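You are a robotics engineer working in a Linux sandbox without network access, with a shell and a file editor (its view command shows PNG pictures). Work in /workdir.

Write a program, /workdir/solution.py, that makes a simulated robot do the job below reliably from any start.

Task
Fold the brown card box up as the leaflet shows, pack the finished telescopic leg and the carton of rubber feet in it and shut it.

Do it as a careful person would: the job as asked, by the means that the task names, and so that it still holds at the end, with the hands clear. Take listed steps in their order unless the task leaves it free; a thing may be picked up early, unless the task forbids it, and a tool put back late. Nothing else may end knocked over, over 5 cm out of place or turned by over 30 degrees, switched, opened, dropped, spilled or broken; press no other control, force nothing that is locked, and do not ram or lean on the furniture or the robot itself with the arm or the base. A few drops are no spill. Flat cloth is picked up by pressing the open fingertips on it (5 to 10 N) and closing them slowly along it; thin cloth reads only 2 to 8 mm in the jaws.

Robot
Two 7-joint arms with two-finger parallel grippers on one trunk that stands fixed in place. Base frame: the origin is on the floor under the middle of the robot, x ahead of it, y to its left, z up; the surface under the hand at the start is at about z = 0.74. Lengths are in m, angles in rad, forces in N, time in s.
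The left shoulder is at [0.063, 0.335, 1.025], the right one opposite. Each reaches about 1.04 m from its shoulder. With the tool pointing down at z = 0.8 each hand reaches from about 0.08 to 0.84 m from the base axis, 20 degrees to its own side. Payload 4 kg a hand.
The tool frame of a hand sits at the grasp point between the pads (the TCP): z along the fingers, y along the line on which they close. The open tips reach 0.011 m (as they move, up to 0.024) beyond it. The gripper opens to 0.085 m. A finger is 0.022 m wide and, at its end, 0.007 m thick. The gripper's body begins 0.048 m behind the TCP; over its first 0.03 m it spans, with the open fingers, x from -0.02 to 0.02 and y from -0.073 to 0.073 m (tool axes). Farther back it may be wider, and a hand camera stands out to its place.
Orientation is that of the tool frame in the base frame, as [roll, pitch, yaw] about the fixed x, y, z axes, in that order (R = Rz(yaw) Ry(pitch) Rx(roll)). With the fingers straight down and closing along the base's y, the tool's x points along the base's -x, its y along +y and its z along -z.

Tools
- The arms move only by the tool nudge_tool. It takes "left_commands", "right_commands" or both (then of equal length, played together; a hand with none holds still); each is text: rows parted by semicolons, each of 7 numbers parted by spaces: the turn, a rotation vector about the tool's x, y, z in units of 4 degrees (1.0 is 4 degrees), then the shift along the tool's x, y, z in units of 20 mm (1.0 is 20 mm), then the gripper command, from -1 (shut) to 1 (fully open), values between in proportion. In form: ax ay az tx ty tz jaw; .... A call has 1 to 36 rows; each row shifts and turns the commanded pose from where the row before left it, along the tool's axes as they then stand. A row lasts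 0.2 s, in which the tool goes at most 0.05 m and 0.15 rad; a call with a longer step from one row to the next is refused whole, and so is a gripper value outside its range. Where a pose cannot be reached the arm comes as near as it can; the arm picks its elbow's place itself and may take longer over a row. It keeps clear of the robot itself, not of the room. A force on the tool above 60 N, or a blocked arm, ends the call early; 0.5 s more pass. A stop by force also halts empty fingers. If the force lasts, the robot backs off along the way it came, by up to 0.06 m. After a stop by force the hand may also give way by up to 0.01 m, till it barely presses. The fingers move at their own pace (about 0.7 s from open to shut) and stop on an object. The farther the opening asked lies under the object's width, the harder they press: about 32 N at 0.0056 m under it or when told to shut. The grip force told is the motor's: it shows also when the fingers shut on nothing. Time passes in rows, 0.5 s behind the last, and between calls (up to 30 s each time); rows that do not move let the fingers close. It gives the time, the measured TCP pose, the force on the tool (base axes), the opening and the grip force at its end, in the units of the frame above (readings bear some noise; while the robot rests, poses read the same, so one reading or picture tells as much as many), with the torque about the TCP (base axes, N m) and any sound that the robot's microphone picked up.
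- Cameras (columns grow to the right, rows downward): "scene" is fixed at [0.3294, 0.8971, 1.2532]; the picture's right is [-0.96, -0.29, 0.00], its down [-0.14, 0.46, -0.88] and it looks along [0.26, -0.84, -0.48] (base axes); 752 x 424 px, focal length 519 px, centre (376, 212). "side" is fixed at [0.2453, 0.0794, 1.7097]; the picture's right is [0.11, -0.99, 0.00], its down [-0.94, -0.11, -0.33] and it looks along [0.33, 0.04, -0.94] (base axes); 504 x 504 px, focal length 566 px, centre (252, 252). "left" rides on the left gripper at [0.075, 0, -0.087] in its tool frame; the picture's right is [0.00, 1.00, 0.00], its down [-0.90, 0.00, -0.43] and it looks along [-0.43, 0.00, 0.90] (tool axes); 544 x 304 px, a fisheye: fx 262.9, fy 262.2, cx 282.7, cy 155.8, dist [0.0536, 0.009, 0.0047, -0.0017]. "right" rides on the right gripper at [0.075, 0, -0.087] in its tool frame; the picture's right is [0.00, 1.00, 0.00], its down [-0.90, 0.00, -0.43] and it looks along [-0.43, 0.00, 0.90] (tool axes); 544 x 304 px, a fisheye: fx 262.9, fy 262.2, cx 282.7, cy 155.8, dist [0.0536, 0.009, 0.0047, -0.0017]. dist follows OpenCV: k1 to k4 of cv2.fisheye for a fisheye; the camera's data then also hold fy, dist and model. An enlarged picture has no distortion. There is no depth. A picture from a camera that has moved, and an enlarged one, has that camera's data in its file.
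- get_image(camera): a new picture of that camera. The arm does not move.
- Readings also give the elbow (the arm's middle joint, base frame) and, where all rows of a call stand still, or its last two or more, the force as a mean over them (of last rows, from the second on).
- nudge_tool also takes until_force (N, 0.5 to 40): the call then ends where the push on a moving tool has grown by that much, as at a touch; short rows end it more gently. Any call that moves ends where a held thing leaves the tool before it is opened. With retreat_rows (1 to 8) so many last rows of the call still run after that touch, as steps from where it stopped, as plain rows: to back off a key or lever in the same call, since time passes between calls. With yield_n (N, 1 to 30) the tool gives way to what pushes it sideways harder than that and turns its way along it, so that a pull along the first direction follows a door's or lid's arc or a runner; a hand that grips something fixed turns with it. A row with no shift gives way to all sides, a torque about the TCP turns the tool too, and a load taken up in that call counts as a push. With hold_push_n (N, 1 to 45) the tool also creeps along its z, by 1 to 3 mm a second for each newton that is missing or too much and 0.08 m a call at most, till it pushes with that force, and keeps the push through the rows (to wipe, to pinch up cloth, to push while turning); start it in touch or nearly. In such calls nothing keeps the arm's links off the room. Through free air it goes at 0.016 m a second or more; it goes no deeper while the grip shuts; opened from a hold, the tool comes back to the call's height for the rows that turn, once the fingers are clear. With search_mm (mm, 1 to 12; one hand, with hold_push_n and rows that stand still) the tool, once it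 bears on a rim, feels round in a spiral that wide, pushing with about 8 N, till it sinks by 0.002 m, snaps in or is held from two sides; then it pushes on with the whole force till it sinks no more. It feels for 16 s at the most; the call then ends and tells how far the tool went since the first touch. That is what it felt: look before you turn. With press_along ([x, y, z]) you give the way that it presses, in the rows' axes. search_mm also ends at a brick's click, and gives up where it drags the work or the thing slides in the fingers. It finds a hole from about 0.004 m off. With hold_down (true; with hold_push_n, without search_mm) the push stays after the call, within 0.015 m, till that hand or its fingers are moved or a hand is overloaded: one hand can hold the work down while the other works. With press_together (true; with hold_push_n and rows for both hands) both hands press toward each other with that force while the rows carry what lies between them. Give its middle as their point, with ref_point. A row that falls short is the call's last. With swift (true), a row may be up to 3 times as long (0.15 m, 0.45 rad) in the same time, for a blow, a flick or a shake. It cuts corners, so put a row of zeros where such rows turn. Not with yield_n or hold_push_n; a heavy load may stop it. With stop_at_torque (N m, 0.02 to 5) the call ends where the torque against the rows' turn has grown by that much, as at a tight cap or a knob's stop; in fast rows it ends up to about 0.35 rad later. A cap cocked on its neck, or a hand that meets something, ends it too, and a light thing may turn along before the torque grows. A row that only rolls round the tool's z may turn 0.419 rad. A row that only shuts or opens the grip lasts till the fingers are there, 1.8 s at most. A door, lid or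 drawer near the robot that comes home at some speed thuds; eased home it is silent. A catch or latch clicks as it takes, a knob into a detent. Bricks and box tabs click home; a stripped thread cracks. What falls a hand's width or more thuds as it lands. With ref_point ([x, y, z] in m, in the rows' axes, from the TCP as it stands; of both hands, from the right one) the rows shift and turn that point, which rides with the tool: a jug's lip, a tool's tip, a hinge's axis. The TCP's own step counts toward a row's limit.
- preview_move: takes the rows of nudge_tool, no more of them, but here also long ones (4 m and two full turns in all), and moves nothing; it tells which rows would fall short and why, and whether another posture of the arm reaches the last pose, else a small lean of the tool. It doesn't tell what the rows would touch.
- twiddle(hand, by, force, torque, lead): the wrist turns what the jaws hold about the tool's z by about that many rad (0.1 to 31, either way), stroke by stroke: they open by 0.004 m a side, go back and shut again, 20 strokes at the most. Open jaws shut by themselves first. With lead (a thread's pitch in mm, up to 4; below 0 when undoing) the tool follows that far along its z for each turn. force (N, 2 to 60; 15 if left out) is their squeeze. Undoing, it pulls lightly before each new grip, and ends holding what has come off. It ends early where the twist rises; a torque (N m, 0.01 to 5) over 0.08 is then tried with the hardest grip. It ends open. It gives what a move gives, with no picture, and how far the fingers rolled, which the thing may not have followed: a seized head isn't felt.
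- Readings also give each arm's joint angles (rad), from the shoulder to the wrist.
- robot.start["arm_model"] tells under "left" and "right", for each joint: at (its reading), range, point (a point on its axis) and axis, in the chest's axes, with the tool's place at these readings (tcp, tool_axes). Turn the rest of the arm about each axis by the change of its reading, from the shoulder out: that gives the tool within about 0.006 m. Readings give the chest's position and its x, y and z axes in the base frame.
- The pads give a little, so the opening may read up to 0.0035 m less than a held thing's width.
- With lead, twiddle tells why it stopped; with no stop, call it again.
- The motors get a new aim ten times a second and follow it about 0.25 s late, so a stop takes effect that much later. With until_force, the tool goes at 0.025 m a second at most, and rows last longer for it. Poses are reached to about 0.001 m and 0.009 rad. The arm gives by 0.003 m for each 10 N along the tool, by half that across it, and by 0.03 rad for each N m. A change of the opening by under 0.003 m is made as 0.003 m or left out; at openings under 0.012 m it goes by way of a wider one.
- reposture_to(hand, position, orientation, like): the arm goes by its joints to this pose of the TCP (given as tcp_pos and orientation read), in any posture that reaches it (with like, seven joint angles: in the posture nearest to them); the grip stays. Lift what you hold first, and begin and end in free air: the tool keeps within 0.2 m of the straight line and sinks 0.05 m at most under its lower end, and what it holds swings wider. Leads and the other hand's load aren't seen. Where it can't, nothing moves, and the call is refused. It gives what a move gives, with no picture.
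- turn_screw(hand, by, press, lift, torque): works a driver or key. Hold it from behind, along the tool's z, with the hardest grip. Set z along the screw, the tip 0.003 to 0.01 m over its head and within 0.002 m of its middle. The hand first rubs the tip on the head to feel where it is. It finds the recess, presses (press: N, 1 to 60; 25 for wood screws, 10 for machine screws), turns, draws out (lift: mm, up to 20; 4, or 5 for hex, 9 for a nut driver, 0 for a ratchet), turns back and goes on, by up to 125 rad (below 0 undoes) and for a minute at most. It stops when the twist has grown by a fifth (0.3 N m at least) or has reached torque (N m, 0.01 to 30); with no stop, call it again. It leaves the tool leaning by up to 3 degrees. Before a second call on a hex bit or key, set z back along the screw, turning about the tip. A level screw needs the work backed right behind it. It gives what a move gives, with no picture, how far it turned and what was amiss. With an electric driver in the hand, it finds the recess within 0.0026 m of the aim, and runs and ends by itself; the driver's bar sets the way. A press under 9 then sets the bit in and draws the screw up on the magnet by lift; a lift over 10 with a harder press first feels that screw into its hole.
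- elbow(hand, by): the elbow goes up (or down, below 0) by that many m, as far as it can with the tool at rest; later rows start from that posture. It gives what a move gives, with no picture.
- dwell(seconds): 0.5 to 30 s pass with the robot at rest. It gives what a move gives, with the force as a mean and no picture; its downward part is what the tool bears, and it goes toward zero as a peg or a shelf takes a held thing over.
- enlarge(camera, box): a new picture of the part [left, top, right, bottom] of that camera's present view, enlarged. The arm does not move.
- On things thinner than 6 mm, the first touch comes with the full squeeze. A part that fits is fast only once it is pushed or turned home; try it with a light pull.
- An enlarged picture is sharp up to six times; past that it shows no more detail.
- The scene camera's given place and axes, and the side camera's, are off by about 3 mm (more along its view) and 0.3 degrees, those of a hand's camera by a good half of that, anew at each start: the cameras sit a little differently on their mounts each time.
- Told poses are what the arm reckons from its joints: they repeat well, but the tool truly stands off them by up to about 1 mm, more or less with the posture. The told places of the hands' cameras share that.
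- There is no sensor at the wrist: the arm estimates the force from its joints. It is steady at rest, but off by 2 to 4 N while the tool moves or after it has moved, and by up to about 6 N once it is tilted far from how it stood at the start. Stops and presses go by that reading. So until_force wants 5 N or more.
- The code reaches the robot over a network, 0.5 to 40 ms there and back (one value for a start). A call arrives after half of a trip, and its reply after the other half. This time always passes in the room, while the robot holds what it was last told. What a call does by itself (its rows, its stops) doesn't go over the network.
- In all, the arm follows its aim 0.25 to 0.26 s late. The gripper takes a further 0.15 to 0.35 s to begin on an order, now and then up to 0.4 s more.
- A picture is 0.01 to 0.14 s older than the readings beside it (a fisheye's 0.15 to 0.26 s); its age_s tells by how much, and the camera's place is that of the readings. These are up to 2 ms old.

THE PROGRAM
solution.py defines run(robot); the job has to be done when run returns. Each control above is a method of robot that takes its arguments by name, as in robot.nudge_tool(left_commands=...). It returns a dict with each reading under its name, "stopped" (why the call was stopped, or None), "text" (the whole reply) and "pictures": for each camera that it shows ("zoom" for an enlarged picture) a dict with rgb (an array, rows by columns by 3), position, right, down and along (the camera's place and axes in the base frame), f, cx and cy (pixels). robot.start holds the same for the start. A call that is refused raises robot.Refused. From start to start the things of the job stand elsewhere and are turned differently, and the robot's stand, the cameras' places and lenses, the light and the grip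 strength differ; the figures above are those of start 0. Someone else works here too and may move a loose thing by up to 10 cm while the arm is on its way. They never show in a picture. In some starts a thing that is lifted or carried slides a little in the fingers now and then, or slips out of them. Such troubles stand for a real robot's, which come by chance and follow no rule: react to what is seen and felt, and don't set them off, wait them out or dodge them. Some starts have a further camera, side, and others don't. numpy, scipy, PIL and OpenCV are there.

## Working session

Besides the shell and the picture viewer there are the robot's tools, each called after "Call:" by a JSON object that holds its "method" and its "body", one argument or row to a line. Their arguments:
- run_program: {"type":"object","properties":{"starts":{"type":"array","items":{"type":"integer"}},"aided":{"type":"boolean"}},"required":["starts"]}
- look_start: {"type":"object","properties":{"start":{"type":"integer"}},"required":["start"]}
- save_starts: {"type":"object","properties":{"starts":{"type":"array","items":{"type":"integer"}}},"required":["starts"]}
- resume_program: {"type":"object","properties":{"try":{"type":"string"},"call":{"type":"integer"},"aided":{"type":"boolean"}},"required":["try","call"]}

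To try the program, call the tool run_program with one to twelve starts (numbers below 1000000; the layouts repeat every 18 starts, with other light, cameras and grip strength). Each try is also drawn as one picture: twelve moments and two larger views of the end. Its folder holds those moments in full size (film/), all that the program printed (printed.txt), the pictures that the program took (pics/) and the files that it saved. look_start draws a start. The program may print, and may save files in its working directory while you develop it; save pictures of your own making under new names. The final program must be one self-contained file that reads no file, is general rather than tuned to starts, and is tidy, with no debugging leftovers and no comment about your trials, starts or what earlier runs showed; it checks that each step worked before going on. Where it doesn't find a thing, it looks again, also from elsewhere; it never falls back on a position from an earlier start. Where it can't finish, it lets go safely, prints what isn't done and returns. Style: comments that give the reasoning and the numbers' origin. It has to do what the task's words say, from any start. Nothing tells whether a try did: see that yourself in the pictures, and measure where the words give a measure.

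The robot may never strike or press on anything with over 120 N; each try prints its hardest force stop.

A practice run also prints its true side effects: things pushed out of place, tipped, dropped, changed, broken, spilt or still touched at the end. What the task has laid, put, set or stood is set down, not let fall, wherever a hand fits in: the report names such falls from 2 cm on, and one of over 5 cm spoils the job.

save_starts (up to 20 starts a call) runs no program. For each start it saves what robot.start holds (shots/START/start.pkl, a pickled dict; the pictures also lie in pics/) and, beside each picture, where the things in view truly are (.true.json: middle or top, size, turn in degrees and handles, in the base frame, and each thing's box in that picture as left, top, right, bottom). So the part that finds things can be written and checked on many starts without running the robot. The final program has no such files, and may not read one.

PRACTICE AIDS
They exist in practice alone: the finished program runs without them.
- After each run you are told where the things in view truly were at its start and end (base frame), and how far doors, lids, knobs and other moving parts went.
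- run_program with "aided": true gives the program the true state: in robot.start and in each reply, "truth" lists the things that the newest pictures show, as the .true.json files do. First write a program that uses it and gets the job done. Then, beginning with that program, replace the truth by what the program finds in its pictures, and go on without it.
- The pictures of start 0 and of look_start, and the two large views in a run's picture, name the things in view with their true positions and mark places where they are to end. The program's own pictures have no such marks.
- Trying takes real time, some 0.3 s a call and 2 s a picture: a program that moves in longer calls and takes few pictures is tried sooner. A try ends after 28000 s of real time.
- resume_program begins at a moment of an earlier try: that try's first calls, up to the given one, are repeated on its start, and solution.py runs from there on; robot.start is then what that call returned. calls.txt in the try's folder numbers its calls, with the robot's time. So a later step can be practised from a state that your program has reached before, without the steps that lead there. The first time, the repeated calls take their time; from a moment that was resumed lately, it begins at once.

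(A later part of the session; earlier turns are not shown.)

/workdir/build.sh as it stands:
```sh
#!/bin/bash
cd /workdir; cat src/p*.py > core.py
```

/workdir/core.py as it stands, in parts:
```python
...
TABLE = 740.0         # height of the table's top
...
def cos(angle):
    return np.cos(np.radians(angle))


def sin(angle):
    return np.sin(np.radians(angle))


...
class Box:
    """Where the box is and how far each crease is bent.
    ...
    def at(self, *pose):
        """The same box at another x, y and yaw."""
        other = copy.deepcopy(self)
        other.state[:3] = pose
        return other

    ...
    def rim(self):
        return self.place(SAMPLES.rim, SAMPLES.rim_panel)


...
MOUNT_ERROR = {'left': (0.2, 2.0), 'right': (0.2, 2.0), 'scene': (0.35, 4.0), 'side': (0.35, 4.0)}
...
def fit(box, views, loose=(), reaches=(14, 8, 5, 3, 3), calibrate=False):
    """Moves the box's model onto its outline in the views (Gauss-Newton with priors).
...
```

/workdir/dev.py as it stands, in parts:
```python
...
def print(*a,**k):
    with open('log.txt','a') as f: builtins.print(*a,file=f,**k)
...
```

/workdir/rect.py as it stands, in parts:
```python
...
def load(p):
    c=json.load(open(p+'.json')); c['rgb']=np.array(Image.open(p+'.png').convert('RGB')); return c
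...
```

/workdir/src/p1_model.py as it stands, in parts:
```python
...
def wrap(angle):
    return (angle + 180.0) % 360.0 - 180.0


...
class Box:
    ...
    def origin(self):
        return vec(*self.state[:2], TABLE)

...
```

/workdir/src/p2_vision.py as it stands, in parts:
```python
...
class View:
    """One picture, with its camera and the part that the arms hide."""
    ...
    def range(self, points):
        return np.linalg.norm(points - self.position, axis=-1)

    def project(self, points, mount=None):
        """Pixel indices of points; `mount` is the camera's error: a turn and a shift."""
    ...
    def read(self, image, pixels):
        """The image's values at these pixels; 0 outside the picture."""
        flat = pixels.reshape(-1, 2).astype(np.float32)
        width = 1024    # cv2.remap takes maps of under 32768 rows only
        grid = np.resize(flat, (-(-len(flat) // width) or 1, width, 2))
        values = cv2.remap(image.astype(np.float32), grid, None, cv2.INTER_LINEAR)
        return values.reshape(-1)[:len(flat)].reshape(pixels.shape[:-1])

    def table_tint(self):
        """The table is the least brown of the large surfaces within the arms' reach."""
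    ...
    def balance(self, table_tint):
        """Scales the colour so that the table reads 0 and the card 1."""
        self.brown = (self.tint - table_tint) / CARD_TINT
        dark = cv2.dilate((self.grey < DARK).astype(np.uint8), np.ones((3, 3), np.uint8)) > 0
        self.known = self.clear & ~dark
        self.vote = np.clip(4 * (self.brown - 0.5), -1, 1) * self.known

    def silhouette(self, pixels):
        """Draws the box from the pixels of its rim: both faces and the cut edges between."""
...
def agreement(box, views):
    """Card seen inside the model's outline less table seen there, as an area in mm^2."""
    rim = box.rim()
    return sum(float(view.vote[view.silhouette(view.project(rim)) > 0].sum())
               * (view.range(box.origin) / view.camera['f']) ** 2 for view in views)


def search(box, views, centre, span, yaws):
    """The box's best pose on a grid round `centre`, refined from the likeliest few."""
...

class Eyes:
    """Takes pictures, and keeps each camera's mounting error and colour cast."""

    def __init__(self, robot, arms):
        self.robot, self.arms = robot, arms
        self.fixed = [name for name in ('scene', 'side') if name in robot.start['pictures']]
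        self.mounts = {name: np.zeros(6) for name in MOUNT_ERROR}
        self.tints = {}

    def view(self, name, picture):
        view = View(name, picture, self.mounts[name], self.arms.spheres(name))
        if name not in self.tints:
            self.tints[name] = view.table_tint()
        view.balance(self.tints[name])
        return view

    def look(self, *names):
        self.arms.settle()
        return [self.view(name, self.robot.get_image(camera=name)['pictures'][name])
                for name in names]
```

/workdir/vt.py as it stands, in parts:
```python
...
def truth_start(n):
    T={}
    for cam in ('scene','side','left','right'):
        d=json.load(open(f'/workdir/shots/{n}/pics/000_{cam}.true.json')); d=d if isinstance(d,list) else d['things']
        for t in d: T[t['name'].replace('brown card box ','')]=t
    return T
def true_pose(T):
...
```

```bash
cd /workdir
cat > /tmp/t2.py <<'E'
import sys; sys.path.insert(0,'/workdir')
from vt import *
ims=[]
for n in (0,1,2,3,4,5,6,7,9,10,11,12):
    out,t0,t1=pickle.load(open(f'/workdir/runs/041_start{n}/survey.pkl','rb'))
    T=truth_start(n); tp=true_pose(T)
    mounts={k:np.zeros(6) for k in MOUNT_ERROR}
    views=[View(k,c,mounts[k],s) for k,c,s in out]
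    tt=[v.table_tint() for v in views]
    for v,t in zip(views,tt): v.balance(t)
    b=search(Box(),views[3:6],(500,150),300,range(0,360,10))
    p,h=fit(b,views,calibrate=True)
    d=b.state[:3]-tp; d[2]=wrap(d[2])
    print(n,d,len(h),round(h.mean(),2),np.array(tt),mounts['left'],mounts['right'])
    x=np.arange(1000,100,-4.);y=np.arange(600,-400,-4.); Yg,Xg=np.meshgrid(y,x); P=np.stack([Xg,Yg,0*Xg+740],-1)
    if n in (0,3,7,11):
        ims.append(np.hstack([np.stack([v.read(v.rgb[...,k]*(.5+.5*v.clear),v.project(P)) for k in range(3)],-1) for v in views[3:]]))
Image.fromarray(np.vstack(ims).astype(np.uint8)).save('/workdir/v1.png')
E
python3 /tmp/t2.py
```

```text
0 [-0.39 -0.64 -0.2 ] 1067 1.0 [-0.01  0.02  0.01 -0.02  0.01  0.01 -0.02  0.01] [ 0.12  0.07 -0.04 -1.25  0.22  3.53] [ 0.08  0.05 -0.11 -0.62 -0.26  1.48]
1 [0.46 1.82 0.  ] 952 0.99 [-0.02 -0.02 -0.04 -0.02 -0.02 -0.04 -0.02 -0.02] [ 0.06  0.12 -0.25 -0.14 -0.08  2.24] [-0.06  0.04 -0.15 -1.51 -1.    3.53]
2 [ 0.26 -0.33  0.11] 994 0.99 [0.02 0.02 0.05 0.02 0.02 0.05 0.02 0.02] [ 0.08  0.09  0.07 -0.72 -0.31  3.17] [ 0.09 -0.22  0.07 -1.68 -0.83 -0.13]
3 [-0.24 -0.22 -0.01] 1098 0.99 [-0.03 -0.11 -0.05 -0.03 -0.11 -0.05 -0.03 -0.11] [ 0.04  0.09  0.04 -0.81  0.48 -1.1 ] [ 0.26  0.24 -0.08 -2.55  2.3  -0.98]
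4 [-0.43  0.4  -0.04] 1066 0.99 [-0.02 -0.02 -0.01 -0.02 -0.02 -0.01 -0.02 -0.02] [-0.05  0.14  0.06 -0.8  -0.96 -0.73] [ 0.14  0.16 -0.17 -2.22  0.06 -0.5 ]
5 [-0.49 -0.2  -0.11] 1065 1.0 [-0.   -0.01 -0.02 -0.   -0.01 -0.02 -0.   -0.01] [ 0.01 -0.01 -0.04 -0.89 -0.51  0.64] [-0.02 -0.    0.06 -0.07  0.88 -1.26]
6 [-1.48 -0.06  0.15] 1096 0.98 [-0.01 -0.01 -0.02 -0.01 -0.01 -0.02 -0.01 -0.01] [ 0.21  0.05 -0.08  0.77  0.04  1.93] [-0.   -0.05  0.11 -1.67  2.59  1.86]
7 [-0.34 -0.08 -0.02] 1062 1.0 [-0.05 -0.05 -0.05 -0.05 -0.04 -0.05 -0.05 -0.05] [ 0.11 -0.07 -0.2   0.1  -1.34  1.96] [ 0.2   0.4  -0.09 -2.61  1.76 -0.82]
9 [-0.64 -0.82  0.15] 1088 1.0 [ 0.   -0.02 -0.02 -0.   -0.02 -0.03  0.   -0.02] [ 0.18  0.12  0.2  -1.19 -1.5   0.96] [-0.02  0.11  0.15 -2.3   1.55  2.93]
10 [ 0.96  0.65 -0.05] 1044 1.0 [-0.01 -0.05 -0.05 -0.01 -0.05 -0.05 -0.01 -0.05] [-0.07  0.37  0.18  0.55 -0.08  4.14] [ 0.1   0.34 -0.1  -0.09 -0.2  -0.8 ]
11 [0.13 0.42 0.25] 1181 0.98 [-0.02 -0.   -0.02 -0.02 -0.   -0.02 -0.02 -0.  ] [ 0.01  0.18  0.04 -0.4  -0.75  0.99] [ 0.   -0.11  0.02  0.96 -0.12 -0.57]
12 [ 1.07 -0.21 -0.25] 1050 1.0 [-0.08 -0.   -0.   -0.08 -0.   -0.   -0.08 -0.  ] [ 0.11 -0.05 -0.1  -2.69  0.51  2.21] [ 0.02  0.12 -0.2  -0.91 -1.63  0.56]
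```

View /workdir/v1.png

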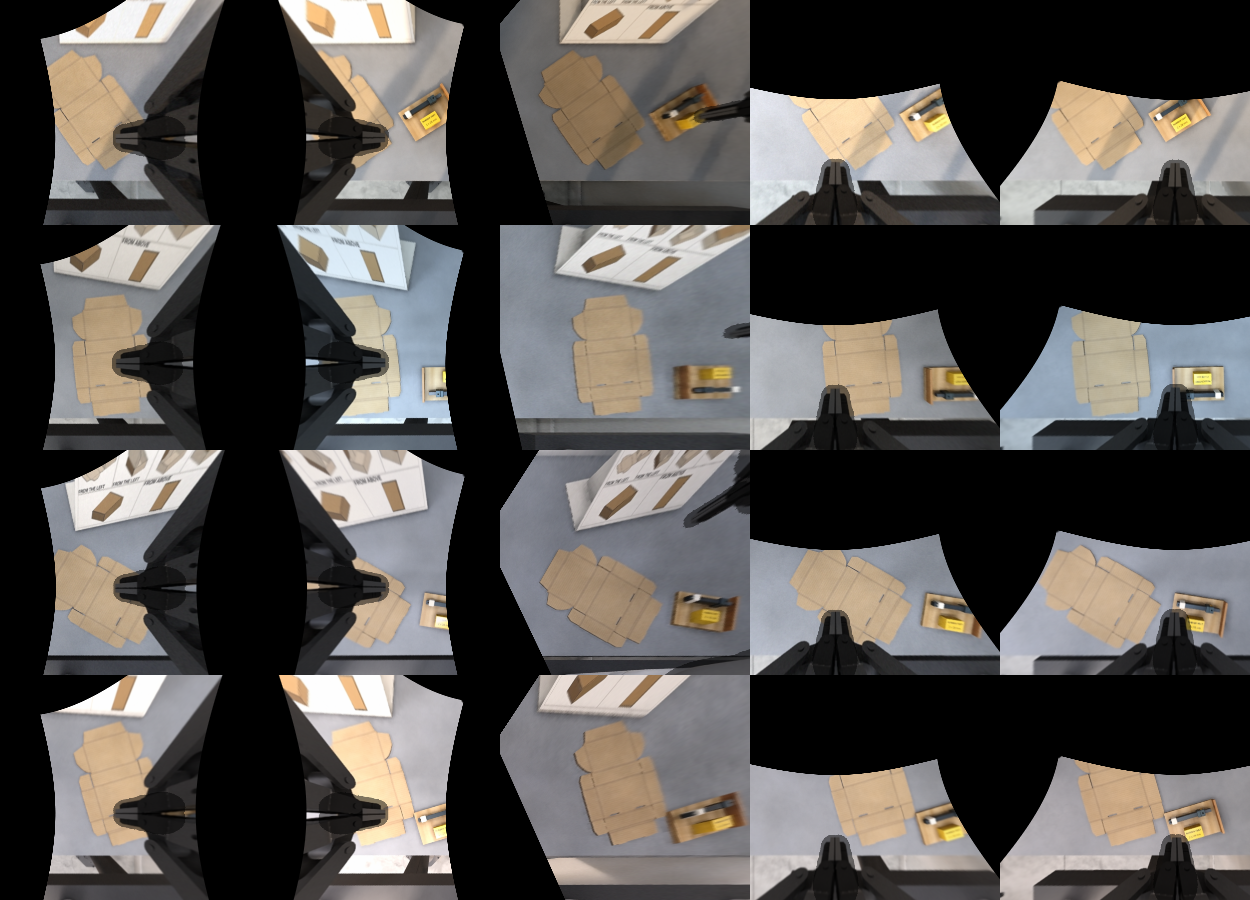

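```bash
cd /workdir && python3 - <<'E'
s=open('src/p2_vision.py').read()
s=s.replace('''

class Eyes:''','''

def pick(box, views, options):
    """Sets the creases to the option that fits best; the present angles win a near tie."""
    def score(option):
        for name, angle in option.items():
            box[name] = angle
        return agreement(box, views)

    expected = {name: box[name] for option in options for name in option}
    scores = [score(expected) + 400] + [score({**expected, **option}) for option in options]
    score({**expected, **[expected, *options][int(np.argmax(scores))]})


def table_grid(xs, ys):
    return np.stack([*np.meshgrid(xs, ys, indexing='ij'), np.full((len(xs), len(ys)), TABLE)], -1)


def leaflet_foot(views):
    """The least x of the leaflet's foot ahead of the workplace, or None.

    The foot is a straight step from grey to white that lies in the table's plane, so all views
    agree on it. Paper is a third brighter than the table, or more.
    """
    xs, ys, lag = np.arange(560, 1000, 2.0), np.arange(60, 361, 10.0), 4
    steps, seen = np.zeros((2, len(xs), len(ys)))
    for view in views:
        pixels = view.project(table_grid(xs, ys))
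        light = np.log(view.read(view.rgb[..., 0], pixels) + 1)
        plain = view.read(view.vote, pixels) < -0.3
        both = np.roll(plain, -lag, axis=0) & np.roll(plain, lag, axis=0)
        both[:lag] = both[-lag:] = False
        steps += both * np.clip((np.roll(light, -lag, 0) - np.roll(light, lag, 0)) / 0.3, -1, 1)
        seen += both
    lines = []
    for skew in np.tan(np.radians(np.arange(-24, 25, 2))):
        rows = np.arange(len(xs))[:, None] + np.round(skew * (ys - ys.mean()) / 2).astype(int)
        inside, columns = (rows >= 0) & (rows < len(xs)), np.arange(len(ys))
        total, count = ((sums[rows.clip(0, len(xs) - 1), columns] * inside).sum(axis=1)
                        for sums in (steps, seen))
        lines += zip(total / np.maximum(count, 30), xs - abs(skew) * np.ptp(ys) / 2)
    best = max(lines)[0]
    return float(np.median([x for score, x in lines if score > 0.95 * best])) if best > 0.4 else None


def board_side(box, views):
    """The greatest y of the board: wood to the right of the blank where no view sees table."""
    xs, ys = np.arange(150, 750, 3.0), np.arange(-400, box.origin[1], 3.0)
    wood, bare = np.zeros((2, len(xs), len(ys)), bool)
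    for view in views:
        pixels = view.project(table_grid(xs, ys))
        blank = cv2.dilate(view.silhouette(view.project(box.rim())), np.ones((7, 7), np.uint8))
        wood |= view.read((view.vote > 0.5) & (blank == 0), pixels) > 0.5
        bare |= view.read((view.vote < -0.5) & (view.grey < 235), pixels) > 0.9
    patches = cv2.morphologyEx((wood & ~bare).astype(np.uint8), cv2.MORPH_OPEN, np.ones((4, 4)))
    count, _, stats, _ = cv2.connectedComponentsWithStats(patches)
    # Anything of 30 x 30 mm or more counts; the leg may cut the board's patch in two.
    ends = [ys[left + width - 1] for left, _, width, _, area in stats[1:] if area > 100]
    return float(max(ends)) if ends else None


class Eyes:''').replace("    count, _, stats, _ =","    _, _, stats, _ =")
open('src/p2_vision.py','w').write(s)
E
./build.sh; cat > /tmp/t3.py <<'E'
import sys; sys.path.insert(0,'/workdir')
from vt import *
for n in (0,1,2,3,4,5,6,7,9,10,11,12):
    out,t0,t1=pickle.load(open(f'/workdir/runs/041_start{n}/survey.pkl','rb'))
    T=truth_start(n); tp=true_pose(T)
    for t in (t1['things'] if isinstance(t1,dict) else t1): T.setdefault(t['name'],t)
    mounts={k:np.zeros(6) for k in MOUNT_ERROR}
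    views=[View(k,c,mounts[k],s) for k,c,s in out]
    for v in views: v.balance(v.table_tint())
    b=Box().at(*tp); p,h=fit(b,views,calibrate=True)
    bo=T['order board']; lim=bo['centre'][1]*1000+65*abs(sin(bo['yaw']))+100*abs(cos(bo['yaw']))
    l=T.get('box leaflet',{})
    print(n,leaflet_foot(views),[leaflet_foot([v]) for v in views[3:6]],l.get('centre'),l.get('yaw'),l.get('size'),'board',board_side(b,views),round(lim))
E
python3 /tmp/t3.py
```

```text
0 825.380942288119 [826.7618845762379, 825.380942288119, 824.0] None None None board 5.0 7
1 744.1165157494967 [743.3586576615098, 741.6007995735229, 744.6007995735229] None None None board -28.0 -28
2 920.0 [914.7618845762379, 920.380942288119, 917.380942288119] None None None board -103.0 -98
3 757.2349138441857 [758.2349138441857, 753.8337343216135, 757.2349138441857] None None None board -88.0 -89
4 709.9188747946413 [707.2349138441857, 706.2349138441857, 712.9188747946413] [0.819, 0.177, 0.873] -98.0 [0.42, 0.193, 0.265] board -46.0 -46
5 720.5109782084735 [721.5109782084735, 723.5109782084735, 718.872671459311] [0.826, 0.182, 0.873] -86.0 [0.42, 0.193, 0.265] board -34.0 -36
6 717.9188747946413 [716.9188747946413, 715.2349138441857, 718.2349138441857] [0.828, 0.177, 0.873] -98.0 [0.42, 0.193, 0.265] board 2.0 6
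7 664.6007995735229 [664.6007995735229, 672.1165157494967, 664.1165157494967] None None None board -76.0 -77
9 694.8337343216135 [694.1165157494967, 692.8337343216135, 695.8337343216135] None None None board 5.0 8
10 773.2349138441857 [775.5509528937303, 772.2349138441857, 774.9188747946413] None None None board -37.0 -34
11 835.1364313923557 [837.7618845762379, 835.5109782084735, 837.1364313923557] None None None board -58.0 -54
12 833.5766197523949 [836.2343647101485, 836.2343647101485, 832.9188747946413] None None None board -43.0 -41
```

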